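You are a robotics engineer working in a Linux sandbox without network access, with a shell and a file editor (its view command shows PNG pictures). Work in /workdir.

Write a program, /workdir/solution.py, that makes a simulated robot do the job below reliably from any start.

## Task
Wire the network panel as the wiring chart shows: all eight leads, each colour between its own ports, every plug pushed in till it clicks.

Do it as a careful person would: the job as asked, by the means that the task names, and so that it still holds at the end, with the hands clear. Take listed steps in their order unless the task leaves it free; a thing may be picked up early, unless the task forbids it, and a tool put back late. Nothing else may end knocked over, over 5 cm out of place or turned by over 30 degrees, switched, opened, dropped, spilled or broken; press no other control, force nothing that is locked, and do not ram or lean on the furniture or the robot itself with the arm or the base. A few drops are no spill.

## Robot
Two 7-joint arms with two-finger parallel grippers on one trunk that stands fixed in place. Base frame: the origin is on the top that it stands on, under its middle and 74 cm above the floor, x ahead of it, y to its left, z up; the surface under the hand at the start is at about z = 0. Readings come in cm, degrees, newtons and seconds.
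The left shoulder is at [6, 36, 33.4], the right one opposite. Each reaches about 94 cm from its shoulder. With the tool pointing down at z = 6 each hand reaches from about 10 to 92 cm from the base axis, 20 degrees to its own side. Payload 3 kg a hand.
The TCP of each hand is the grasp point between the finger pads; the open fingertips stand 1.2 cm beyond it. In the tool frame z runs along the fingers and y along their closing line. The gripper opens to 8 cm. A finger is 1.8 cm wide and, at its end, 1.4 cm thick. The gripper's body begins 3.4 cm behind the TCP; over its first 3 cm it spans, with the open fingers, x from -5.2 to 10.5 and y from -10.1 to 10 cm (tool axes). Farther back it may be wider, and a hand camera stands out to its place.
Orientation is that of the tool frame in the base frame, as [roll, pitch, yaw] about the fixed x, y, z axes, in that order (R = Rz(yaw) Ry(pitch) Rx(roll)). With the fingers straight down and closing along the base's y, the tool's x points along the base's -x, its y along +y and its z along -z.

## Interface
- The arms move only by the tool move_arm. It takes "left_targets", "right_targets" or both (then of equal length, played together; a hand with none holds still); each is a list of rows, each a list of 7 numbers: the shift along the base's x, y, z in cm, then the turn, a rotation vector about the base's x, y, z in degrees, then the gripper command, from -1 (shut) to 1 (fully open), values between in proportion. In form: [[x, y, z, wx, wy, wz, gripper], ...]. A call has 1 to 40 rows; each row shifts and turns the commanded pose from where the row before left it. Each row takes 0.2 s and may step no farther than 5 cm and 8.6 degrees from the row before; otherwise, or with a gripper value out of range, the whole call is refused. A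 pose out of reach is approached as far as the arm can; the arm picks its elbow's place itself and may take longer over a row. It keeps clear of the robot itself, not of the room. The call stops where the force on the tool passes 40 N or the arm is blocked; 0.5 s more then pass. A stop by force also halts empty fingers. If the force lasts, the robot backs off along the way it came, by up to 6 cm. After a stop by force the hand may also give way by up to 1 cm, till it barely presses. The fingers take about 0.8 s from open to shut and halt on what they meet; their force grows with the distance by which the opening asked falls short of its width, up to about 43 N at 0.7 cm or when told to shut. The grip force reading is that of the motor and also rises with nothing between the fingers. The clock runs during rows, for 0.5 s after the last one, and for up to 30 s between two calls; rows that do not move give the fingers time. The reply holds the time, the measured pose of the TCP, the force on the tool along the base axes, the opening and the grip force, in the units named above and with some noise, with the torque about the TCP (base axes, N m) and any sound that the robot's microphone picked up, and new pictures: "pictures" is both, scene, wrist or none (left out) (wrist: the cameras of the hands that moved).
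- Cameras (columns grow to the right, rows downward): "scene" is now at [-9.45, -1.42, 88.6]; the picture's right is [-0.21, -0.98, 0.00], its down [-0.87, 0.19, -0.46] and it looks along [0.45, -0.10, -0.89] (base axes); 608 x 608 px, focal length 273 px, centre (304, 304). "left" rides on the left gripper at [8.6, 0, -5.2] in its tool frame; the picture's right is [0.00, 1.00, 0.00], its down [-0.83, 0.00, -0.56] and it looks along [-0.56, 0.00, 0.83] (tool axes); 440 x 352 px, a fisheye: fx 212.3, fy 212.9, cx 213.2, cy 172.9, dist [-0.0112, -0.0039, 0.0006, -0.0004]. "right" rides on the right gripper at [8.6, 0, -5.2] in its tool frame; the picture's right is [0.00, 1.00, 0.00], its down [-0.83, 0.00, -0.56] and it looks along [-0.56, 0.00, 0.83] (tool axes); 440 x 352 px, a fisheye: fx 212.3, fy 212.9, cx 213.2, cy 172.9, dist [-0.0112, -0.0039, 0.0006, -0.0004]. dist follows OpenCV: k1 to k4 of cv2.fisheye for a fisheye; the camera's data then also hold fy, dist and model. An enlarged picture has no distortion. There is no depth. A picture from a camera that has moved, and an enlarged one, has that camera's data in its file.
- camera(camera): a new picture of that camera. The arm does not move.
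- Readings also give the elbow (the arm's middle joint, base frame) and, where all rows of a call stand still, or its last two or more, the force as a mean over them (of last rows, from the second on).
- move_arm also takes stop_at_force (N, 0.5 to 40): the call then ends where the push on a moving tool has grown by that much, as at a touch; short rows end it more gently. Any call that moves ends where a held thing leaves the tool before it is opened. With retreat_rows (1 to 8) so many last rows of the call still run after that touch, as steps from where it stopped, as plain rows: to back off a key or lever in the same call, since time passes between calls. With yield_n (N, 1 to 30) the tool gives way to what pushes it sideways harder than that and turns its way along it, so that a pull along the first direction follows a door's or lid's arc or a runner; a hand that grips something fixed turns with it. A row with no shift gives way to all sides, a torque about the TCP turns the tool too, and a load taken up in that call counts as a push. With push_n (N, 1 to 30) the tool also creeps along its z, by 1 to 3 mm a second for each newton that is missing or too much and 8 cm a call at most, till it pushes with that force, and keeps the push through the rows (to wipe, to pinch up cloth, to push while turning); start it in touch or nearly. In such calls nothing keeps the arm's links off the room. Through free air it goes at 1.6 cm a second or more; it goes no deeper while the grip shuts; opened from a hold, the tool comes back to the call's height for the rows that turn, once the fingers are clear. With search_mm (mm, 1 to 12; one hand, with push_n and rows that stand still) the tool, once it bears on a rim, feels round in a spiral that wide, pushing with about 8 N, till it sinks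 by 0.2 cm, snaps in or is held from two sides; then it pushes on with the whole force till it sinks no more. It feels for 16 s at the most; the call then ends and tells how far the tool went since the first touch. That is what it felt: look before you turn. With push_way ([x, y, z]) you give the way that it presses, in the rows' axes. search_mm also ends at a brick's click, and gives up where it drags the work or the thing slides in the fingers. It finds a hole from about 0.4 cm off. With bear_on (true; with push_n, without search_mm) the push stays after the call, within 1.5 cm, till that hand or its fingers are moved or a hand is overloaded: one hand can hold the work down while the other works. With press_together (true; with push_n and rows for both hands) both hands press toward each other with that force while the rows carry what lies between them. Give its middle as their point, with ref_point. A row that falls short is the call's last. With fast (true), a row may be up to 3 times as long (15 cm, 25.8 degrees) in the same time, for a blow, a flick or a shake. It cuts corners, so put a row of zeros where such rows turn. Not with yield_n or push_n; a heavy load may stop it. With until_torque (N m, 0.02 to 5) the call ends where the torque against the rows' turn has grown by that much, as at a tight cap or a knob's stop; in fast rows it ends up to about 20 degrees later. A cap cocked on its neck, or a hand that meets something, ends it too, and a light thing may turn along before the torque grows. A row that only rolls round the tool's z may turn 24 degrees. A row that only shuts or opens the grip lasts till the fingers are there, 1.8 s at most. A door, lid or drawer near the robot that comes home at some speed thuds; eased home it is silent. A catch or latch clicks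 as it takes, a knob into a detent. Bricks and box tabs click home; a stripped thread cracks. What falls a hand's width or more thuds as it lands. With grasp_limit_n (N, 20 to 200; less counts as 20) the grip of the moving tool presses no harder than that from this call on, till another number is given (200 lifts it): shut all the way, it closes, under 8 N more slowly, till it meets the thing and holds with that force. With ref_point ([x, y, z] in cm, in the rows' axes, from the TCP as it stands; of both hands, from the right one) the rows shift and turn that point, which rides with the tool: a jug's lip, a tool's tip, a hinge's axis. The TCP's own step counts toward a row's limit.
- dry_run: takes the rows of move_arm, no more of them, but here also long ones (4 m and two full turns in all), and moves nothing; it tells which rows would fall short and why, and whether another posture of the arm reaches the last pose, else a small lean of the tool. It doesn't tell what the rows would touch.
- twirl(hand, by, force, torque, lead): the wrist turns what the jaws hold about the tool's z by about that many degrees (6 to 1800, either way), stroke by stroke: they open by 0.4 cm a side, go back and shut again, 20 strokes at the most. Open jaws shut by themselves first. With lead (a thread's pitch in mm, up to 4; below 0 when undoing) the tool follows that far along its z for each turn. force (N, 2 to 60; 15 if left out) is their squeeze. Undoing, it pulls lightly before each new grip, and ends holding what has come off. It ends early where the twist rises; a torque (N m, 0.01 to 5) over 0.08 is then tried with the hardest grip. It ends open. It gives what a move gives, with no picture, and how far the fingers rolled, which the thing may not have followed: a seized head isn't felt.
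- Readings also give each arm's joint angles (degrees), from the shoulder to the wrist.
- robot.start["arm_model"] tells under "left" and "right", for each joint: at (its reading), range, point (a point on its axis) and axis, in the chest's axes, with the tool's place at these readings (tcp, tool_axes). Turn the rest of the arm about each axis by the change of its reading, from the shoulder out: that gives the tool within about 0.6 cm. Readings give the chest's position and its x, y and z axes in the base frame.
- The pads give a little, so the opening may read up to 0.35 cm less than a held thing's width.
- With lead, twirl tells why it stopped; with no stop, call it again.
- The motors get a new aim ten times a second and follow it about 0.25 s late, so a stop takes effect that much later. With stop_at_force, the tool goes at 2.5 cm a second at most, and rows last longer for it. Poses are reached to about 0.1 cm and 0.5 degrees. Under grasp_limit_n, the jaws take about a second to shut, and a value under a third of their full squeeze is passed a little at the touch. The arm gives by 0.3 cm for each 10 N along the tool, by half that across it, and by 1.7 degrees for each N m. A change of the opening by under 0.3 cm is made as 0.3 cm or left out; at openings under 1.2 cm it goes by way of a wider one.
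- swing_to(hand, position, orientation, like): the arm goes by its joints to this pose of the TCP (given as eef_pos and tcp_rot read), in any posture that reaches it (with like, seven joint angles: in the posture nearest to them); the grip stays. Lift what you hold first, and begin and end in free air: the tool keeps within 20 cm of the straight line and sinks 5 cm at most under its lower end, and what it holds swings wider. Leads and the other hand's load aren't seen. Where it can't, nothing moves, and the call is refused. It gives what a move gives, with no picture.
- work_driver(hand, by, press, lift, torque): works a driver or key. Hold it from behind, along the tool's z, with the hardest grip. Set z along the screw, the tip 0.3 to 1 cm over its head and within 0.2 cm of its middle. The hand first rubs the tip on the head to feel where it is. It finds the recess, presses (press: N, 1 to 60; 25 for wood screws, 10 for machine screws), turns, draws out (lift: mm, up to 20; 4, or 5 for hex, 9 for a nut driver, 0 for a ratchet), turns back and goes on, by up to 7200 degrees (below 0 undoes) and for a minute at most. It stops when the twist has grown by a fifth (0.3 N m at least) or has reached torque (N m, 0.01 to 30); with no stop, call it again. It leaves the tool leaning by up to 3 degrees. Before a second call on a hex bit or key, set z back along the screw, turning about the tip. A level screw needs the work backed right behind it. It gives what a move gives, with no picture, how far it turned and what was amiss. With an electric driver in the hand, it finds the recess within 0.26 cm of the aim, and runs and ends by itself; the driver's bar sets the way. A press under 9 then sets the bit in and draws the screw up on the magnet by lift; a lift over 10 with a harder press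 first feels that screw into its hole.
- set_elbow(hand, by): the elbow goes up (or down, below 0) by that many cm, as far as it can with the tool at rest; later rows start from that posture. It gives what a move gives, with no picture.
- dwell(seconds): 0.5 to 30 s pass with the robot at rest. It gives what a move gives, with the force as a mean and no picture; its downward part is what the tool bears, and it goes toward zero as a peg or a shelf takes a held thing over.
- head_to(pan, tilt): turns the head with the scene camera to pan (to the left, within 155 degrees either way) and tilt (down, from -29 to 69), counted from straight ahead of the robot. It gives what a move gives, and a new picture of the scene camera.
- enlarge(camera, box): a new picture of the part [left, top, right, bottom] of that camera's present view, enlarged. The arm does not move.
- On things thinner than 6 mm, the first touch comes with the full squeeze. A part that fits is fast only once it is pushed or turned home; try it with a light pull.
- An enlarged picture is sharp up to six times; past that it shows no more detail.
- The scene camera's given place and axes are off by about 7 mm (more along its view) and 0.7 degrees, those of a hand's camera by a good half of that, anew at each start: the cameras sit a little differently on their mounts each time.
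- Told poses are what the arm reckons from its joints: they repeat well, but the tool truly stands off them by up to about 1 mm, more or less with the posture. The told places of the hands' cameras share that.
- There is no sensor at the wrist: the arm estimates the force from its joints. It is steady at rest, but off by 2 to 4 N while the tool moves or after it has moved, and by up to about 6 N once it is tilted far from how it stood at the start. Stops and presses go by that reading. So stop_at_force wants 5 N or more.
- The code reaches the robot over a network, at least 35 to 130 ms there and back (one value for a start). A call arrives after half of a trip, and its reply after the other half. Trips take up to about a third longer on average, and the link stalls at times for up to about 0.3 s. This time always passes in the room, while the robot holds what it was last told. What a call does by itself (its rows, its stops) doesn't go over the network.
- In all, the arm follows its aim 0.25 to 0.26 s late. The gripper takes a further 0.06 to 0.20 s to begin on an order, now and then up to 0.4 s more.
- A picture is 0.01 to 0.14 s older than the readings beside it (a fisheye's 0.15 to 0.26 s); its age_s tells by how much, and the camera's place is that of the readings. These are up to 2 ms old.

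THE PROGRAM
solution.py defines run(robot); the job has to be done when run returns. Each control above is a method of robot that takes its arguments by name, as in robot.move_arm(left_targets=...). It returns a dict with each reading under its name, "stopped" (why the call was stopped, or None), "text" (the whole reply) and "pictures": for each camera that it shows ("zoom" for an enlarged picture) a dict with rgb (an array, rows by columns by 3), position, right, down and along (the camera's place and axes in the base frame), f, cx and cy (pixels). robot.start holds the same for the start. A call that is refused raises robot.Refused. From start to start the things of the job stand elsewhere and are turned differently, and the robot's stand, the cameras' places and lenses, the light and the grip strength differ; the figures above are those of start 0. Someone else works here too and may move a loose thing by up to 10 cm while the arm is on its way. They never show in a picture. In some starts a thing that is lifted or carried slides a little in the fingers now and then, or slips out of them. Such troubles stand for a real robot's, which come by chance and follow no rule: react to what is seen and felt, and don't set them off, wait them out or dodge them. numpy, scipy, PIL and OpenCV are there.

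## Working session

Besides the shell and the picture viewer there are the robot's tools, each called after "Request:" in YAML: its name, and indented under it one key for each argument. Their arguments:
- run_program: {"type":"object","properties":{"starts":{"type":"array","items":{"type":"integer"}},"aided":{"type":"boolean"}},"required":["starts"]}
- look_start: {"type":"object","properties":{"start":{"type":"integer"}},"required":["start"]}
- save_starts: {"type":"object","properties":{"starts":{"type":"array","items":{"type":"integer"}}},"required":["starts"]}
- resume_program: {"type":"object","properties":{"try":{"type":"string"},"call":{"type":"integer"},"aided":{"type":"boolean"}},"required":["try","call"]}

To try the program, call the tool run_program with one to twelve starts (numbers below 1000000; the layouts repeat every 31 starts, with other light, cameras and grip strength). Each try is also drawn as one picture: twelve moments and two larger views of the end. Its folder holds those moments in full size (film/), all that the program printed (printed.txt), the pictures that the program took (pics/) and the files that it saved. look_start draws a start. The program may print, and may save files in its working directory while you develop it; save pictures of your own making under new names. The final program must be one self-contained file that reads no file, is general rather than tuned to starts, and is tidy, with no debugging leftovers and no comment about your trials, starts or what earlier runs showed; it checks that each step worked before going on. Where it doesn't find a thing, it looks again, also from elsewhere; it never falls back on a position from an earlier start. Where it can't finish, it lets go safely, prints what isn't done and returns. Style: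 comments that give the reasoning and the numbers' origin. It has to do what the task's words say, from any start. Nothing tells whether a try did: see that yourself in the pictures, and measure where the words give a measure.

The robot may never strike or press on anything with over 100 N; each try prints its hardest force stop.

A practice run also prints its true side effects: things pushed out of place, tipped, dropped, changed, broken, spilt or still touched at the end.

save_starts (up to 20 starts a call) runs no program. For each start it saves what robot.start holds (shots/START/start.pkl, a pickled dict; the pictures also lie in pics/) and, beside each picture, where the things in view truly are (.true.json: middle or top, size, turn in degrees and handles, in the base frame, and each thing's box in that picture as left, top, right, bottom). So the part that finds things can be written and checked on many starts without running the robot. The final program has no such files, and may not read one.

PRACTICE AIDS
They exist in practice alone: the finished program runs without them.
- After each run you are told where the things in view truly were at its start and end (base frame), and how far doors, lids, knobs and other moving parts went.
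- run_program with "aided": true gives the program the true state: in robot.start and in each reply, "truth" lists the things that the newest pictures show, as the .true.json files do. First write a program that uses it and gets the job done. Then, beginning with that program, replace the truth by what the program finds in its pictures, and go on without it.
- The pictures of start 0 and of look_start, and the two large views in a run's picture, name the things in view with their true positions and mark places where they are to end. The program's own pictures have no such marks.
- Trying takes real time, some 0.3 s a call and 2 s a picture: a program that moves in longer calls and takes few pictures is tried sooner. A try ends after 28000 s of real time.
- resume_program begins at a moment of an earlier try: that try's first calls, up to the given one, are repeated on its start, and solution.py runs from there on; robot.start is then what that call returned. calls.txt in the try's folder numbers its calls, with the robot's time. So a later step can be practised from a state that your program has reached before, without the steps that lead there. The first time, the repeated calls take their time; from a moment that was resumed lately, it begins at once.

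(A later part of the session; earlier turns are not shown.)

```bash
cd /workdir && ls && ls runs && wc -l src/*.py tmp/*.py
```

```text
pics
runs
shots
solution.py
src
start0
tmp
002_start1
003_start0
004_start0
005_start0
006_start0
007_start0
008_start0
009_start0
010_start0
011_start13
012_start2
013_start2
014_start2
  219 src/a_base.py
  108 src/b_panel.py
  174 src/c_plug.py
   36 src/x0.py
   58 src/x1.py
   85 src/x2.py
   22 src/x3.py
   50 tmp/ba.py
   52 tmp/base.py
   30 tmp/dev.py
   18 tmp/geo.py
  501 tmp/lib.py
   10 tmp/m.py
   18 tmp/mont.py
   22 tmp/pf.py
   29 tmp/pl.py
   16 tmp/t1.py
   15 tmp/t2.py
   13 tmp/t3.py
    5 tmp/t4.py
   15 tmp/t5.py
   15 tmp/t6.py
   12 tmp/tile.py
 1523 total
```

```bash
cd /workdir && cat src/a_base.py src/b_panel.py
```

```text
"""Wire the network panel."""
import cv2
import numpy as np
from scipy.optimize import least_squares
from scipy.spatial.transform import Rotation

HANDS = ("left", "right")
SIDE = {"left": 1, "right": -1}
OTHER = {"left": "right", "right": "left"}
UP = np.array([0.0, 0.0, 1.0])

# The panel, in its own frame: origin at the router's POWER port, u toward the
# rear, v to the left. All lengths in this file are in cm.
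TOP = 3.4  # height of the devices' tops, which the ports are flush with
PORTS = {
    "MODEM LAN": (11.2, 16.5, "lan"), "MODEM POWER": (11.2, 12.7, "power"),
    "SUPPLY A": (11.2, 5.4, "power"), "SUPPLY B": (11.2, 1.8, "power"),
    "SUPPLY C": (11.2, -1.8, "power"), "SUPPLY D": (11.2, -5.4, "power"),
    "DOORBELL POWER": (11.2, -12.7, "power"), "DOORBELL LAN": (11.2, -16.5, "lan"),
    "THERMOSTAT USB": (0, 14.8, "usb"), "ROUTER USB": (0, 6.8, "usb"),
    "ROUTER WAN": (0, 3.4, "lan"), "ROUTER POWER": (0, 0, "power"),
    "ROUTER LAN 1": (0, -3.4, "lan"), "ROUTER LAN 2": (0, -6.8, "lan"),
    "LOCK HUB POWER": (0, -12.9, "power"), "LOCK HUB LAN": (0, -16.7, "lan"),
}
# The devices' tops: u from, u to, v from, v to, brightness (1 is white).
DEVICES = [(6.0, 14.1, 10.3, 18.9, 0.15), (6.0, 14.1, -7.9, 7.9, 0.5), (6.0, 14.1, -18.9, -10.3, 1.0),
           (-5.0, 3.0, 10.7, 18.9, 1.0), (-5.0, 3.0, -8.9, 8.9, 0.15), (-5.0, 3.0, -18.9, -10.7, 0.25)]


# ---------------------------------------------------------------- geometry

def turn(vector):
    """The rotation matrix of a rotation vector in degrees."""
    return cv2.Rodrigues(np.radians(np.asarray(vector, float)))[0]


def turn_between(a, b):
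    """The rotation vector in degrees, about the base's axes, that takes frame a to frame b."""
    return np.degrees(Rotation.from_matrix(b @ a.T).as_rotvec())


def about_z(degrees):
    return turn([0, 0, degrees])


def unit(v):
    return v / np.linalg.norm(v)


def wrap(degrees, period=360):
    return (degrees + period / 2) % period - period / 2


def heading_of(v):
    return np.degrees(np.arctan2(v[1], v[0]))


def tool_frame(heading, lean=0.0):
    """Fingers down, the camera on the side of `heading`, the wrist leaning that way by `lean`."""
    return about_z(heading) @ turn([0, lean, 0]) @ np.diag([1.0, -1.0, -1.0])


class Pose:
    """A rigid frame: origin p, axes in the columns of R."""

    def __init__(self, p, R):
        self.p, self.R = np.array(p, float), np.array(R, float)

    def __matmul__(self, other):
        return Pose(self.p + self.R @ other.p, self.R @ other.R)

    def inverse(self):
        return Pose(-self.R.T @ self.p, self.R.T)

    def outward(self, points):
        return np.asarray(points, float) @ self.R.T + self.p

    def inward(self, points):
        return (np.asarray(points, float) - self.p) @ self.R

    def shifted(self, by):
        return Pose(self.p + by, self.R)

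    def nudged(self, x):
        """Shifted by x[:3] and turned by x[3:] (degrees), both in its own axes."""
        return self @ Pose(x[:3], turn(x[3:6]))


class View:
    """An undistorted picture and the camera that took it."""

    def __init__(self, picture):
        self.rgb = picture["rgb"]
        self.f, self.centre = picture["f"], np.array([picture["cx"], picture["cy"]], float)
        self.camera = self.told = camera_of(picture)

    def project(self, points):
        q = self.camera.inward(points)
        return self.centre + self.f * q[..., :2] / np.maximum(q[..., 2:], 1e-3)

    def ray(self, pixel):
        return unit(self.camera.R @ np.append((pixel - self.centre) / self.f, 1.0))

    def holds(self, pixels, margin=0):
        return ((pixels >= margin) & (pixels <= np.array(self.rgb.shape[1::-1]) - 1 - margin)).all(-1)

    def sample(self, image, points):
        uv = self.project(points).astype(np.float32)
        return cv2.remap(image, uv[..., 0], uv[..., 1], cv2.INTER_LINEAR, borderMode=cv2.BORDER_CONSTANT)


def camera_of(picture):
    axes = np.column_stack([picture["right"], picture["down"], picture["along"]])
    return Pose(picture["position"], Rotation.from_matrix(axes).as_matrix())


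def level_grid(frame, u_range, v_range, per_cm):
    """Points on a frame's u-v plane, laid out as the pixels of a picture (rows: u, columns: v)."""
    u, v = (np.arange(round(a * per_cm), round(b * per_cm) + 1) / per_cm for a, b in (u_range, v_range))
    u, v = np.meshgrid(u, v, indexing="ij")
    return frame.outward(np.dstack([u, v, 0 * u]))


# ---------------------------------------------------------------- the robot

class Rig:
    """The robot, with absolute poses and calibrated hand cameras."""

    def __init__(self, robot):
        self.robot, self.reply = robot, robot.start
        pictures = robot.start["pictures"]
        self.lens = {name: pictures[name] for name in HANDS + ("scene",)}
        self.mount = {h: self.pose(h).inverse() @ camera_of(pictures[h]) for h in HANDS}
        self.camera_error = {name: np.zeros(6) for name in self.lens}
        self.opening = {h: self.width(h) for h in HANDS}  # as last commanded
        self.aim = {h: self.pose(h) for h in HANDS}  # likewise: rows count from there, not from the reading
        self.sounds = []

    def pose(self, hand):
        angles = self.reply[hand + "_tcp_rot"]
        return Pose(self.reply[hand + "_eef_pos"], Rotation.from_euler("xyz", angles, degrees=True).as_matrix())

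    def width(self, hand):
        return self.reply[hand + "_opening"]

    def call(self, control, **arguments):
        reply = getattr(self.robot, control)(**arguments)
        self.reply = {**self.reply, **reply}
        self.sounds += [line for line in reply["text"].splitlines() if line.startswith("heard")]
        return reply

    def rows(self, paths, step=4.5, turn_step=8.0):
        """Rows of move_arm that lead the hands through their lists of poses, in step with each other."""
        rows = {h: [] for h in paths}
        at = dict(self.aim)
        for goals in zip(*paths.values()):
            legs = {h: np.append(g.p - at[h].p, turn_between(at[h].R, g.R)) for h, g in zip(paths, goals)}
            count = 1 + int(max(max(np.linalg.norm(d[:3]) / step, np.linalg.norm(d[3:]) / turn_step)
                                for d in legs.values()))
            for h, goal in zip(paths, goals):
                rows[h] += [[*map(float, legs[h] / count), self.opening[h] / 4 - 1]] * count
                at[h] = goal
        return rows

    def still(self, hand, count):
        return [[0.0] * 6 + [self.opening[hand] / 4 - 1]] * count

    def move(self, paths, step=4.5, **options):
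        """Plays the paths; tells whether the hands arrived (an arm out of reach falls short silently)."""
        rows = {h: r + self.still(h, 1) for h, r in self.rows(paths, step).items()}
        for first in range(0, len(next(iter(rows.values()))), 40):
            if self.call("move_arm", **{h + "_targets": r[first:first + 40] for h, r in rows.items()},
                         **options)["stopped"]:
                self.aim.update({h: self.pose(h) for h in paths})
                return False
        arrived = {h: self.is_at(h, path[-1]) for h, path in paths.items()}
        self.aim.update({h: path[-1] if arrived[h] else self.pose(h) for h, path in paths.items()})
        return all(arrived.values())

    def is_at(self, hand, goal, cm=0.5, degrees=2.5):
        now = self.pose(hand)
        return np.linalg.norm(now.p - goal.p) < cm and np.linalg.norm(turn_between(now.R, goal.R)) < degrees

    def reaches(self, paths):
        rows = self.rows(paths, step=400, turn_step=179)
        return "short" not in self.robot.dry_run(**{h + "_targets": r for h, r in rows.items()})["text"]

    def grip(self, hand, opening):
        self.opening[hand] = opening
        self.call("move_arm", **{hand + "_targets": self.still(hand, 3)})
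        return self.width(hand)

    def press(self, hand, way, force, rows, **options):
        self.call("move_arm", **{hand + "_targets": self.still(hand, rows)},
                  push_n=force, push_way=[float(c) for c in way], **options)
        self.aim[hand] = self.pose(hand)

    def look(self, name, point, radius):
        """An enlarged picture of the ball of that radius around a point."""
        lens = self.lens[name]
        camera = camera_of(lens) if name == "scene" else self.pose(name) @ self.mount[name]
        q = camera.nudged(self.camera_error[name]).inward(point)
        if name == "scene":
            offset, half = q[:2] / q[2], radius / q[2]
        else:  # a fisheye's picture is proportional to the angle off its axis
            off_axis = max(np.hypot(q[0], q[1]), 1e-6)
            offset = q[:2] / off_axis * np.arctan2(off_axis, q[2])
            half = np.arctan(radius / np.linalg.norm(q))
        size = np.array(lens["rgb"].shape[1::-1])
        half = min(half * lens["f"], size.min() / 2)
        middle = np.clip([lens["cx"], lens["cy"]] + offset * lens["f"], half, size - half)
        box = [int(round(c)) for c in (*(middle - half), *(middle + half))]
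        view = View(self.call("enlarge", camera=name, box=box)["pictures"]["zoom"])
        view.camera = view.told.nudged(self.camera_error[name])
        return view

    def aimed_at(self, hand, point, distance, R):
        """The hand's pose, turned as R, that has the point on its camera's axis."""
        return Pose(point - R @ self.mount[hand].outward([0, 0, distance]), R)


# ---------------------------------------------------------------- finding the panel

PORT_PX = 25  # pixels to the cm at which ports are matched


def find_panel(view):
    """The panel's frame, good to about a centimetre, by the pattern of its light and dark devices."""
    per_cm, middle = 3, np.array([4.5, 0, 0])
    grid = level_grid(Pose([0, 0, TOP], np.eye(3)), (0, 75), (-60, 60), per_cm)
    rgb = view.sample(view.rgb, grid).astype(np.float32)
    # Two channels: log brightness, and redness, which sets the wooden table apart.
    seen = np.dstack([np.log(rgb.mean(2) + 20), 5 * (rgb[..., 0] - rgb[..., 2]) / (rgb.sum(2) + 30)])
    best_score, best = 0.5, None
    for yaw in range(-30, 31):
        u, v, _ = level_grid(Pose(middle, about_z(-yaw)), (-16, 16), (-24, 24), per_cm).transpose(2, 0, 1)
        pattern = np.full(u.shape + (2,), (np.log(112), 1.0), np.float32)
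        for u0, u1, v0, v1, brightness in [(-6.5, 14.3, -19.4, 19.4, 0.65)] + DEVICES:
            pattern[(u > u0) & (u < u1) & (v > v0) & (v < v1)] = (np.log(230 * brightness + 20), 0)
        _, score, _, (column, row) = cv2.minMaxLoc(cv2.matchTemplate(seen, pattern, cv2.TM_CCOEFF_NORMED))
        if score > best_score:
            centre = grid[row + 16 * per_cm, column + 24 * per_cm]
            best_score, best = score, Pose(centre - about_z(yaw) @ middle, about_z(yaw))
    return best


def port_frame(panel, name):
    return panel @ Pose([*PORTS[name][:2], 0], np.eye(3))


def port_pattern(kind):
    """A port's two bright outlines, and a mask of the dark frame that they bound."""
    u, v, _ = level_grid(Pose(np.zeros(3), np.eye(3)), (-1.2, 1.2), (-1.2, 1.2), PORT_PX).transpose(2, 0, 1)

    def box(along_u, along_v):
        return np.maximum(abs(u) - along_u / 2, abs(v) - along_v / 2)
    outer = box(1.8, 2.1)
    inner = {"lan": box(1.05, 1.4), "usb": box(0.68, 1.45), "power": np.hypot(u, v) - 0.38}[kind]
    lines = np.exp(-(outer / 0.07) ** 2) + np.exp(-(inner / 0.07) ** 2)
    return lines.astype(np.float32), ((outer < 0.06) & (inner > -0.06)).astype(np.float32)


def port_scores(view, panel, name, reach):
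    """How well a port's pattern fits at each shift within `reach` of where the panel's frame puts it."""
    frame, span = port_frame(panel, name), (-1.2 - reach, 1.2 + reach)
    if not view.holds(view.project(level_grid(frame, (-1, 1), (-1, 1), 1))).all():
        return None
    patch = view.sample(cv2.cvtColor(view.rgb, cv2.COLOR_RGB2GRAY), level_grid(frame, span, span, PORT_PX))
    lines, mask = port_pattern(PORTS[name][2])
    scores = cv2.matchTemplate(patch.astype(np.float32), lines, cv2.TM_CCOEFF_NORMED, mask=mask)
    return np.where(abs(scores) <= 1, scores, 0)


def find_port(view, panel, name, reach):
    """The pixel of a port's middle, or None."""
    scores = port_scores(view, panel, name, reach)
    if scores is None:
        return None
    _, best, _, (j, i) = cv2.minMaxLoc(scores)
    if best < 0.55 or not (0 < i < len(scores) - 1 and 0 < j < len(scores) - 1):
        return None

    def summit(a, b, c):
        return 0.5 * (a - c) / (a - 2 * b + c - 1e-9)
    peak = np.array([i + summit(*scores[i - 1:i + 2, j]), j + summit(*scores[i, j - 1:j + 2])])
    return view.project(port_frame(panel, name).outward([*(peak - (len(scores) - 1) / 2) / PORT_PX, 0]))


def recentre(views, panel):
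    """Shifts the panel's frame to where all its ports fit at once; the scene camera is off by up to 3 cm."""
    maps = [port_scores(view, panel, name, 4.4) for view in views for name in PORTS]
    slack = np.ones((PORT_PX, PORT_PX))  # the hand camera is not yet calibrated either
    votes = [cv2.dilate(np.maximum(m - 0.4, 0), slack) for m in maps if m is not None]
    if not votes:
        return panel
    total = cv2.GaussianBlur(sum(votes), (0, 0), PORT_PX / 4)
    j, i = cv2.minMaxLoc(total)[3]
    return panel @ Pose([*(np.array([i, j]) - (len(total) - 1) / 2) / PORT_PX, 0], np.eye(3))


def adjust(views, panel):
    """The camera's error on its mount and the panel's frame that explain the ports in all views.

    Returns them with the number of ports that agree to 0.1 cm. The priors are the
    stated errors of the mount (0.4 cm, 0.4 degrees) against 0.03 cm for a sighting."""
    x, panel = np.zeros(10), recentre(views, panel)

    def apply(x):
        for view in views:
            view.camera = view.told.nudged(x[:6])
        return panel.nudged([*x[6:9], 0, 0, x[9]])

    def misses(x):
        frame = apply(x)
        out = []
        for view, name, pixel in sightings:
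            point = port_frame(frame, name).p
            out += list((view.project(point) - pixel) / view.f * np.linalg.norm(point - view.camera.p))
        return np.concatenate([out, x[:6] * 0.03 / 0.4, [x[8] * 0.3], x[[6, 7, 9]] * 0.003])

    for reach in (1.6, 0.8, 0.4):
        frame = apply(x)
        sightings = [(view, name, find_port(view, frame, name, reach)) for view in views for name in PORTS]
        sightings = [s for s in sightings if s[2] is not None]
        x = least_squares(misses, x, loss="cauchy", f_scale=reach / 4).x
    agreeing = int((np.hypot(*misses(x)[:2 * len(sightings)].reshape(-1, 2).T) < 0.1).sum())
    return x[:6], apply(x), agreeing
```

```bash
cd /workdir && cat src/c_plug.py src/x0.py src/x2.py src/x3.py tmp/dev.py
```

```text
# ---------------------------------------------------------------- seeing plugs

# A plug's frame: origin in the middle of the body's front face, z toward the tip,
# y across the wide side. Sizes: the body's (x, y), then the metal tip's (x, y, length).
BODY_LENGTH, BOOT_LENGTH = 2.6, 0.9
PLUGS = {"lan": ((1.3, 1.5), (0.8, 1.17, 1.3)),
         "usb": ((1.0, 1.6), (0.45, 1.2, 0.9)),
         "power": ((1.2, 1.2), (0.55, 0.55, 0.95))}
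KIND = {"white": "usb", "yellow": "lan", "green": "lan", "blue": "lan", "black": "power"}


def plug_parts(kind):
    """The corners of three convex solids: body, boot and tip."""
    def ring(x, y, z, radius):  # a rectangle with rounded corners; a circle where they meet
        a = np.radians(np.arange(7.5, 360, 15))
        c, s = np.cos(a), np.sin(a)
        return np.column_stack([np.sign(c) * (x / 2 - radius) + radius * c,
                                np.sign(s) * (y / 2 - radius) + radius * s, 0 * a + z])

    def section(x, y, z, inset, radius):
        x, y = x - 2 * inset, y - 2 * inset
        return ring(x, y, z, x / 2 if kind == "power" else max(radius - inset, 0.005))
    (x, y), (tip_x, tip_y, tip_z) = PLUGS[kind]
    fillet = [(0, 0.1), (0.03, 0.03), (0.1, 0)]
    body = [section(x, y, z, inset, 0.1) for d, inset in fillet for z in (-d, d - BODY_LENGTH)]
    boot = [ring(0.75, 0.75, -BODY_LENGTH, 0.375), ring(0.5, 0.5, -BODY_LENGTH - BOOT_LENGTH, 0.25)]
    tip = [section(tip_x, tip_y, z, inset, 0) for z, inset in ((0, 0), (tip_z - 0.2, 0), (tip_z, 0.08))]
    return [np.vstack(part) for part in (body, boot, tip)]


PARTS = {kind: plug_parts(kind) for kind in PLUGS}


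def likeness(rgb, colour):
    """From 0 to 1, how much each pixel looks like a lead of that colour rather than the wooden table."""
    r, g, b = cv2.GaussianBlur(rgb.astype(np.float32), (0, 0), 0.8).transpose(2, 0, 1)
    total = r + g + b + 25
    level = total / np.percentile(total, 65)  # the cameras set their exposure anew for each picture

    def ramp(value, low, high):
        return np.clip((value - low) / (high - low), 0, 1)
    if colour == "yellow":
        return ramp((np.minimum(r, g) - b) / total, 0.17, 0.3)
    if colour == "green":
        return ramp((g - np.maximum(r, b)) / total, 0.03, 0.18)
    if colour == "blue":
        return ramp((b - np.maximum(r, g)) / total, 0.05, 0.22)
    if colour == "white":
        return ramp((np.maximum(r, g) - b) / total, 0.17, 0.08) * ramp((b - r) / total, 0.2, 0.1) * ramp(level, 0.6, 0.9)
    return ramp(level, 0.7, 0.4) * ramp((np.maximum(g, b) - r) / total, 0.2, 0.1)


def hull_of(view, points):
    """The points' outline in a view: their indices in order, and their pixels."""
    pixels = view.project(points).astype(np.float32)
    order = cv2.convexHull(pixels, returnPoints=False).ravel()
    return order, pixels[order]


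def is_inside(polygon, pixels, margin):
    """Which pixels lie in a convex outline (as from hull_of), or within `margin` of it."""
    along = np.roll(polygon, -1, 0) - polygon
    outward = np.column_stack([along[:, 1], -along[:, 0]]) / (np.linalg.norm(along, axis=1)[:, None] + 1e-9)
    return (((pixels[:, None] - polygon) * outward).sum(2) < margin).all(1)


def outline(view, kind, plug):
    """Points on a plug's silhouette (in its frame), their outward normals in the view, and which are the tip's."""
    hulls = [hull_of(view, plug.outward(part)) for part in PARTS[kind]]
    per_cm = view.f / np.linalg.norm(plug.p - view.camera.p)
    points, normals, on_tip = [], [], []
    for index, (part, (order, polygon)) in enumerate(zip(PARTS[kind], hulls)):
        along = np.roll(polygon, -1, 0) - polygon
        lengths = np.linalg.norm(along, axis=1) + 1e-9
        ends = np.cumsum(lengths)
        at = np.arange(0, ends[-1], 0.1 * per_cm)
        edge = np.searchsorted(ends, at)
        share = (1 - (ends[edge] - at) / lengths[edge])[:, None]
        corners = part[order]
        p = corners[edge] * (1 - share) + np.roll(corners, -1, 0)[edge] * share
        # Body and boot have one colour, and the body hides the tip's root.
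        keep = ~is_inside(hulls[1 if index == 0 else 0][1], view.project(plug.outward(p)), 0.08 * per_cm)
        if index == 1:
            keep &= p[:, 2] > 0.05 - BODY_LENGTH - BOOT_LENGTH  # the cord goes on from there
        points.append(p[keep])
        normals.append((np.column_stack([along[:, 1], -along[:, 0]]) / lengths[:, None])[edge][keep])
        on_tip.append(np.full(keep.sum(), index == 2))
    return np.vstack(points), np.vstack(normals), np.concatenate(on_tip)


class Sight:
    """A view, prepared for fitting a plug of one colour."""

    def __init__(self, view, colour):
        self.view, self.kind = view, KIND[colour]
        self.like = likeness(view.rgb, colour)
        # The square root evens out the contrast between dark and bright parts.
        self.tone = np.sqrt(cv2.GaussianBlur(view.rgb.astype(np.float32), (0, 0), 0.8) / 255)

    def edges(self, plug, reach):
        """Seeks the plug's edge across its predicted outline, up to `reach` either way.

        Returns the outline's points, normals, the pixels found, their weights and the pixels per cm."""
        points, normals, on_tip = outline(self.view, self.kind, plug)
        pixels = self.view.project(plug.outward(points))
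        per_cm = self.view.f / np.linalg.norm(plug.p - self.view.camera.p)
        stride = max(reach * per_cm / 10, 0.35)
        steps = np.arange(-16, 17) * stride
        uv = (pixels[:, None] + normals[:, None] * steps[:, None]).astype(np.float32)
        like, tone = (cv2.remap(image, uv[..., 0], uv[..., 1], cv2.INTER_LINEAR, borderMode=cv2.BORDER_REPLICATE)
                      for image in (self.like, self.tone))

        def drop(profile, width):  # the mean of `width` samples inside less that of as many outside
            return sum(profile[:, 5 - k:28 - k] - profile[:, 5 + k:28 + k] for k in range(1, width + 1)) / width
        contrast = np.linalg.norm(drop(tone, 2), axis=2)
        # An edge counts in full where the plug's colour ends at it. The metal tip mirrors
        # its surroundings, so its edges are taken by contrast alone, and only from close by.
        leaving = np.clip(drop(like, 5), 0, 1)
        trust = np.where(on_tip[:, None], 0.3 * (reach < 0.1), leaving + 0.15 * (reach < 0.1))
        strength = contrast * trust * np.exp(-0.5 * (np.arange(-11, 12) / 10) ** 2)
        best, row = strength[:, 1:-1].argmax(1) + 1, np.arange(len(points))
        a, b, c = (contrast[row, best + k] for k in (-1, 0, 1))
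        shift = (best - 11 + np.clip(0.5 * (a - c) / np.minimum(a - 2 * b + c, -1e-6), -1, 1)) * stride
        weights = np.minimum(strength[row, best] / 0.06, 1) * self.view.holds(pixels, 3)
        return points, normals, pixels + normals * shift[:, None], weights, per_cm, on_tip


def fit_plug(sights, guess, spread, reaches=(0.4, 0.25, 0.15, 0.08, 0.05)):
    """Moves a plug's frame till its outline lies on the edges in all views.

    `spread` tells how far the guess may be off: three shifts and three turns in its own axes.
    Returns the frame, and the share of the outline of body and boot that lies on an edge."""
    x = np.zeros(6)
    for reach in reaches:
        found = [(s.view, *s.edges(guess.nudged(x), reach)) for s in sights]

        def misses(x):
            plug = guess.nudged(x)
            return np.concatenate([((view.project(plug.outward(points)) - pixels) * normals).sum(1) / per_cm
                                   for view, points, normals, pixels, _, per_cm, _ in found])
        weights = np.concatenate([f[4] for f in found])
        scale = reach / 3
        for _ in range(3):  # Gauss-Newton steps that give less weight to stray edges
            miss = misses(x)
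            slopes = np.column_stack([(misses(x + d) - miss) / 0.01 for d in 0.01 * np.eye(6)])
            w = weights / (1 + (miss / scale) ** 2) / (3 * scale) ** 2
            prior = 1 / np.square(spread)
            x = x - np.linalg.solve(slopes.T * w @ slopes + np.diag(prior), slopes.T @ (w * miss) + prior * x)
    coloured = ~np.concatenate([f[6] for f in found])
    return guess.nudged(x), float((weights * np.exp(-(misses(x) / 0.035) ** 2))[coloured].mean())


def locate_plug(sights, guess, half_sizes, pitch=0.2):
    """The shift of a plug's frame, within a box along the base's axes, that suits all views best."""
    axes = [np.arange(-h, h + 1e-6, pitch) for h in half_sizes]
    shifts = np.stack(np.meshgrid(*axes, indexing="ij"), -1).reshape(len(axes[0]), -1, 3)
    total = 0
    for sight in sights:
        view = sight.view
        per_cm = view.f / np.linalg.norm(guess.p - view.camera.p)
        half = int(4.3 * per_cm)
        origin = view.project(guess.p) - half
        body, boot = (cv2.fillConvexPoly(np.zeros((2 * half + 1,) * 2, np.float32),
                                         np.int32(hull_of(view, guess.outward(part))[1] - origin + 0.5), 1)
                      for part in PARTS[sight.kind][:2])
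        inside = np.maximum(body, boot)
        around = cv2.dilate(body, np.ones((int(0.4 * per_cm) * 2 + 1,) * 2)) * (1 - inside)
        scores = cv2.filter2D(sight.like, -1, inside / inside.sum() - around / around.sum(),
                              borderType=cv2.BORDER_CONSTANT)
        total = total + view.sample(scores, guess.p + shifts)
    best = np.unravel_index(total.argmax(), total.shape)
    return guess.shifted(shifts[best]), float(total[best]) / len(sights)


import pickle
def park(h): return Pose([42, 52*SIDE[h], 32], tool_frame(90*SIDE[h]))
def calib(rig, LOG):
    rig.move({h: [park(h)] for h in HANDS})
    v = rig.look('scene', [35, 0, 0], 55); panel = find_panel(v); LOG['scene'] = v
    out = {}
    for h in HANDS:
        s = SIDE[h]; views = []
        for head, lean, u, vv, d in [(150, -15, 8, 0, 25), (90, -5, 6, 8, 22), (0, 15, 6, 9, 21), (0, -22, 6, 0, 26), (0, 15, 6, -9, 21)]:
            P = panel.outward([u, s*vv, 0]); R = panel.R @ tool_frame(s*head, lean)
            ok = rig.move({h: [rig.aimed_at(h, P, d, R)]})
            if not ok: print('not at', h, head, rig.reply['stopped'])
            views.append(rig.look(h, P, 13))
        e, fr, n = adjust(views, panel); rig.camera_error[h] = e; out[h] = fr
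        print(h, e.round(2), fr.p.round(2), round(heading_of(fr.R[:, 0]), 2), n)
        LOG[h] = views
        rig.move({h: [rig.pose(h).shifted([0, 0, 10]), park(h)]})
    return out
def plugs(truth, colour):
    return [t for t in truth if t['name'].startswith(colour) and t['name'].endswith('plug')]
def flat(o):
    if isinstance(o, (View, Pose)): return {'_': type(o).__name__, **{k: flat(v) for k, v in o.__dict__.items()}}
    if isinstance(o, dict): return {k: flat(v) for k, v in o.items()}
    if isinstance(o, (list, tuple)): return [flat(v) for v in o]
    return o
def resumed(robot):
    st = dict(robot.start); st['pictures'] = {}
    for c in ('left', 'right', 'scene'):
        r = robot.camera(camera=c); st['pictures'][c] = r['pictures'][c]
    r = robot.dwell(seconds=.5); st.update({k: v for k, v in r.items() if k != 'pictures'}); robot.start = st
    return st
def dgrip(g):
    t = g.inward([0,0,0]); return f"alpha {np.degrees(np.arctan2(g.R[0,2], g.R[2,2])):.1f} roll {np.degrees(g.R[1,2]):.1f} twist {np.degrees(np.arcsin(g.R[1,0])):.1f} tcp {t.round(2)}"
def mkgrip(al, d, h): return Pose(np.zeros(3), turn([0, al, 0])) @ Pose([-d, 0, h], np.eye(3))
ALPHA, ROLL = 33, 16
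GRIP = Pose(np.zeros(3), turn([0, ALPHA, 0])) @ Pose([-0.25, 0, 2.05], np.eye(3))
def descr(p):
    z=p.R[:,2]; return f"{p.p.round(2)} axis {np.degrees(z[:2]).round(1)} twist {wrap(heading_of(p.R[:,1]),180):.1f}"
def dgrip(g):
    t = g.inward([0,0,0]); return f"alpha {np.degrees(np.arctan2(g.R[0,2], g.R[2,2])):.1f} roll {np.degrees(g.R[1,2]):.1f} twist {np.degrees(np.arcsin(g.R[1,0])):.1f} tcp {t.round(2)}"
def say(rig, h, tag):
    r = rig.reply; print(' ', tag, r[h+'_eef_pos'], r[h+'_tcp_rot'], r[h+'_ft_force'], (r['stopped'] or '')[:60], rig.sounds); rig.sounds.clear()
def hang_grasp(rig, X, Y, colour, guess, LOG):
    s = SIDE[Y]; rig.opening[Y] = 6
    P = guess + [0, 0, 2]
    rig.move({Y: [rig.aimed_at(Y, P, 27, tool_frame(90*s+18, 5))]}); v1 = rig.look(Y, P, 8)
    rig.move({Y: [rig.aimed_at(Y, P, 24, tool_frame(90*s-18, 15))]}); v2 = rig.look(Y, P, 7)
    si = [Sight(v, colour) for v in (v1, v2)]; g = Pose(guess, tool_frame(90*s))
    p, sc = locate_plug(si, g, (5, 5, 4))
    q, ql = max((fit_plug(si, p.nudged([0,0,0,0,0,t]), [1,1,1,15,15,30]) for t in ((0,) if colour == 'black' else (0,-35,35,-70,70))), key=lambda r: r[1])
    print(colour, Y, 'hang', descr(q), round(sc, 2), round(ql, 2))
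    if colour == 'black':
        z = q.R[:, 2]; y = unit(np.cross(z, g.R[:, 0])); q = Pose(q.p, np.column_stack([np.cross(y, z), y, z]))
    hs = np.arange(4.6, 7.1, .2); off = -1.15*np.sin((hs-3.6)/5.8*np.pi)
    sides = {k: np.mean([S_.view.sample(S_.like, q.outward(np.column_stack([0*hs, k*abs(off), -hs]))[None]).mean() for S_ in si]) for k in (1, -1)}
    k = max(sides, key=sides.get); print('  sides', sides)
    pivot = Pose([0, 0, -1.75], np.eye(3))
    G = q @ pivot @ Pose(np.zeros(3), turn([-k*ROLL, 0, 0])) @ pivot.inverse() @ GRIP.inverse()
    back = q.R[:, 0]
    ok = rig.move({Y: [G.shifted(5*back), G]}, step=2.5); v3 = rig.look(Y, q.outward([0,0,-1.1]), 3)
    q2, ql = fit_plug([Sight(v3, colour)], q, [.5,.5,.5,10,10,15]); print('  before', ok, dgrip(rig.pose(Y).inverse() @ q2), round(ql, 2))
    w = rig.grip(Y, 0); v4 = rig.look(Y, q.outward([0,0,-1.1]), 3); T = rig.pose(Y)
    g2, ql = fit_plug([Sight(v4, colour)], T @ GRIP, [.5,.03,.5,2,10,8]); print('  held', w, dgrip(T.inverse() @ g2), round(ql, 2))
    LOG.append((colour, [v1, v2, v3, v4], [q, q, q2, g2], T))
    return T.inverse() @ g2
def in_hand(rig, h, colour, grip, LOG):
    T = rig.pose(h); v = rig.look(h, (T @ grip).outward([0,0,-1.1]), 3)
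    g, ql = fit_plug([Sight(v, colour)], T @ grip, [.5,.03,.5,2,10,8]); print('  in hand', h, rig.width(h), dgrip(T.inverse() @ g), round(ql, 2))
    LOG.append((colour, [v], [g], T)); return T.inverse() @ g
def insert(rig, h, colour, grip, panel, port, LOG):
    L = PLUGS[KIND[colour]][1][2]; seat = port_frame(panel, port) @ Pose(np.zeros(3), tool_frame(0))
    G = seat @ grip.inverse(); say(rig, h, 'hover')
    grip = in_hand(rig, h, colour, grip, LOG); G = seat @ grip.inverse()
    rig.move({h: [G.shifted((L+1)*UP), G.shifted((L+.2)*UP)]}, step=1.5)
    def rel(): return seat.inward((rig.pose(h) @ grip).outward([0, 0, L])).round(2)
    print('  tip', rel())
    rig.press(h, -UP, 20, 8, search_mm=3); say(rig, h, f'search {rel()}')
    for i in range(3):
        if L - rel()[2] < .15: break
        rig.press(h, -UP, 24, 8); say(rig, h, f'push {rel()}')
    LOG.append((colour, [rig.look(h, seat.p+UP, 3)], [rig.pose(h) @ grip], None))
    rig.grip(h, 2.3); T = rig.pose(h)
    return T.shifted(-5*T.R[:, 2])
def run(robot):
    rig = Rig(robot); LOG = {'g': []}
    try: job(rig, LOG)
    finally: pickle.dump(flat(LOG), open('log.pkl', 'wb'))
def job(rig, LOG):
    panel = calib(rig, LOG); G = LOG['g']
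    p0 = rig.pose('left').p
    rig.call('move_arm', left_targets=[[4.5,0,0,0,0,0,1]]*14); print('far', rig.pose('left').p-p0, rig.reply['stopped']); rig.call('move_arm', left_targets=[[-4.5,0,0,0,0,0,1]]*8); print('back', rig.pose('left').p-p0)
    rig.aim['left'] = rig.pose('left'); rig.move({'left': [park('left')]})
    for colour, first, second in [('white', 'THERMOSTAT USB', 'ROUTER USB'), ('yellow', 'MODEM LAN', 'ROUTER WAN'), ('black', 'MODEM POWER', 'SUPPLY A')]:
        X, Y = 'left', 'right'; s = SIDE[X]
        rig.look('scene', [38, 28*s, 0], 26)
        t = max(plugs(rig.reply['truth'], colour)[:2], key=lambda t: t['centre'][0]); head = wrap(t['yaw']+90, 180)
        P = np.array([*t['centre'][:2], 1.4]) - .6*about_z(head)[:, 0]; R = tool_frame(head)
        rig.opening[X] = 3.0
        rig.move({X: [Pose(P+[0, 0, 9], R)]}); rig.move({X: [Pose(P, R)]}, step=2); print(colour, 'w', rig.grip(X, 0))
        S = np.array([44, 30*s, 0.])
        rig.move({X: [Pose(P+[-6, 0, 20], R), Pose(P+[-6, 0, 34], R), Pose(S+[0, 6.5*s, 37], tool_frame(90*s, 15))]})
        gY = hang_grasp(rig, X, Y, colour, S+[0, 0, 13], G)
        V = lambda h, dy, z, lean: Pose(S+[0, SIDE[h]*dy, z], tool_frame(90*SIDE[h], lean))
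        print('swap', rig.move({X: [V(X, 10, 30, 15), V(X, 10, 24, 15), V(X, 5, 18, 15)], Y: [V(Y, 4, 22, 20), V(Y, 5, 28, 0), V(Y, 5, 34, -15)]}))
        gY = in_hand(rig, Y, colour, gY, G)
        rig.grip(X, 6); rig.move({X: [V(X, 12, 22, 15)]})
        gX = hang_grasp(rig, Y, X, colour, S+[0, 0, 13], G)
        print('level', rig.move({X: [V(X, 5, 20, 30), V(X, 7, 26, 20)], Y: [V(Y, 8, 30, 10), V(Y, 7, 26, 20)]}))
        L = PLUGS[KIND[colour]][1][2]
        hov = lambda h, port, g, z: (port_frame(panel[h], port) @ Pose([0, 0, L+z], tool_frame(0))) @ g.inverse()
        H = hov(X, first, gX, 2.5); W = Pose(H.p+panel[X].R @ [0, -15, 5], panel[X].R @ tool_frame(-90, 20))
        print('over', rig.move({X: [Pose(H.p+[0, 0, 14], tool_frame(90, 20)), H.shifted(8*UP), H], Y: [W.shifted(9*UP), W.shifted(3*UP), W]}))
        B = insert(rig, X, colour, gX, panel[X], first, G)
        rig.move({X: [B, B.shifted([0, 6, 12]), park(X)]})
        H = hov(Y, second, gY, 2.5)
        print('over', rig.move({Y: [H.shifted(5*UP), H]}))
        B = insert(rig, Y, colour, gY, panel[Y], second, G)
        rig.move({Y: [B, B.shifted([0, 0, 14]), park(Y)]})
        LOG[colour] = rig.look('scene', panel[X].outward([4, 6, 2]), 18)
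def run(robot):
    resumed(robot); rig = Rig(robot); h = 'right'; rig.opening[h] = 0
    panel = Pose([32.57, -8.45, 3.36], about_z(-1.15)); seat = port_frame(panel, 'ROUTER WAN') @ Pose(np.zeros(3), tool_frame(0)); L = 1.3
    grip = mkgrip(33.7, .35, 2.1)
    def rel():
        p = seat.inverse() @ rig.pose(h) @ grip
        return f"{p.outward([0, 0, L]).round(2)} {turn_between(np.eye(3), p.R).round(1)} F{rig.reply[h+'_ft_force']} t{rig.reply['clock']} {rig.sounds}"
    def depth(): return (seat.inverse() @ rig.pose(h) @ grip).outward([0, 0, L])[2]
    trials = [('Y', 0,0,0,0), ('Y', .15,0,0,0), ('Y', -.15,0,0,0), ('Y', 0,.15,0,0), ('Y', .3,0,0,0), ('Y', -.3,.1,0,0), ('Y', 0,0,4,0), ('Y', 0,0,-4,0), ('Y', 0,0,0,4),
              ('S', 0,0,0,0), ('S', .2,0,0,0), ('S', -.2,.1,0,0), ('S', .1,0,-4,2)]
    for mode, du, dv, da, dt in trials:
        tip = Pose([0, 0, L], np.eye(3))
        G = seat @ Pose([du, dv, -.2], turn([0, da, dt])) @ tip.inverse() @ grip.inverse()
        rig.move({h: [G.shifted(.8*UP), G]}, step=1.5); rig.sounds.clear(); print(mode, du, dv, da, dt, rel())
        if mode == 'Y':
            rig.press(h, -UP, 20, 8, yield_n=3); print('    yield', rel())
        if not rig.sounds and depth() < .3:
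            rig.press(h, -UP, 20, 4, search_mm=4); print('    search', rel())
        for i in range(2):
            if rig.sounds: break
            rig.press(h, -UP, 22, 8, yield_n=3); print('    yield', rel())
        rig.move({h: [rig.pose(h).shifted(2*UP)]}, step=.7)
import sys, pickle, glob, importlib, numpy as np, cv2
sys.path.insert(0,'/workdir')
import types
S=types.ModuleType('S'); src=''.join(open(f).read() for f in sorted(glob.glob('/workdir/src/[a-w]_*.py'))); open('/workdir/tmp/lib.py','w').write(src)
sys.path.insert(0,'/workdir/tmp'); import lib as S
from lib import *
def unflat(o):
    if isinstance(o,dict):
        d={k:unflat(v) for k,v in o.items() if k!='_'}
        if '_' in o:
            c=getattr(S,o['_']); x=c.__new__(c); x.__dict__.update(d); return x
        return d
    if isinstance(o,list): return [unflat(v) for v in o]
    return o
def load(f): return unflat(pickle.load(open(f,'rb')))
def tile(ims,cols,cell,out='/workdir/tmp/a.png'):
    o=[]
    for im in ims:
        s=cell/max(im.shape[:2]); im=cv2.resize(im,None,fx=s,fy=s,interpolation=cv2.INTER_AREA if s<1 else cv2.INTER_CUBIC)
        c=np.zeros((cell,cell,3),'u1'); c[:im.shape[0],:im.shape[1]]=im[:cell,:cell]; o.append(c)
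    while len(o)%cols: o.append(0*o[0])
    cv2.imwrite(out,np.vstack([np.hstack(o[i:i+cols]) for i in range(0,len(o),cols)])[...,::-1])
def draw(view,kind,plug,half=3.2,size=330,src=None):
    c=view.project(plug.outward([0,0,-1.1])); k=view.f/np.linalg.norm(plug.p-view.camera.p); s=size/(2*half*k)
    M=np.array([[s,0,size/2-s*c[0]],[0,s,size/2-s*c[1]]]); im=cv2.warpAffine(view.rgb if src is None else src,M,(size,size),flags=cv2.INTER_CUBIC)
    p,n,t=outline(view,kind,plug)
    for q in view.project(plug.outward(p))@M[:,:2].T+M[:,2]: cv2.circle(im,(int(round(q[0])),int(round(q[1]))),0,(255,0,255),2)
    return im
def descr(p):
    z=p.R[:,2]; return f"{p.p.round(2)} axis {np.degrees(z[:2]).round(1)} twist {wrap(heading_of(p.R[:,1]),180):.1f}"
```

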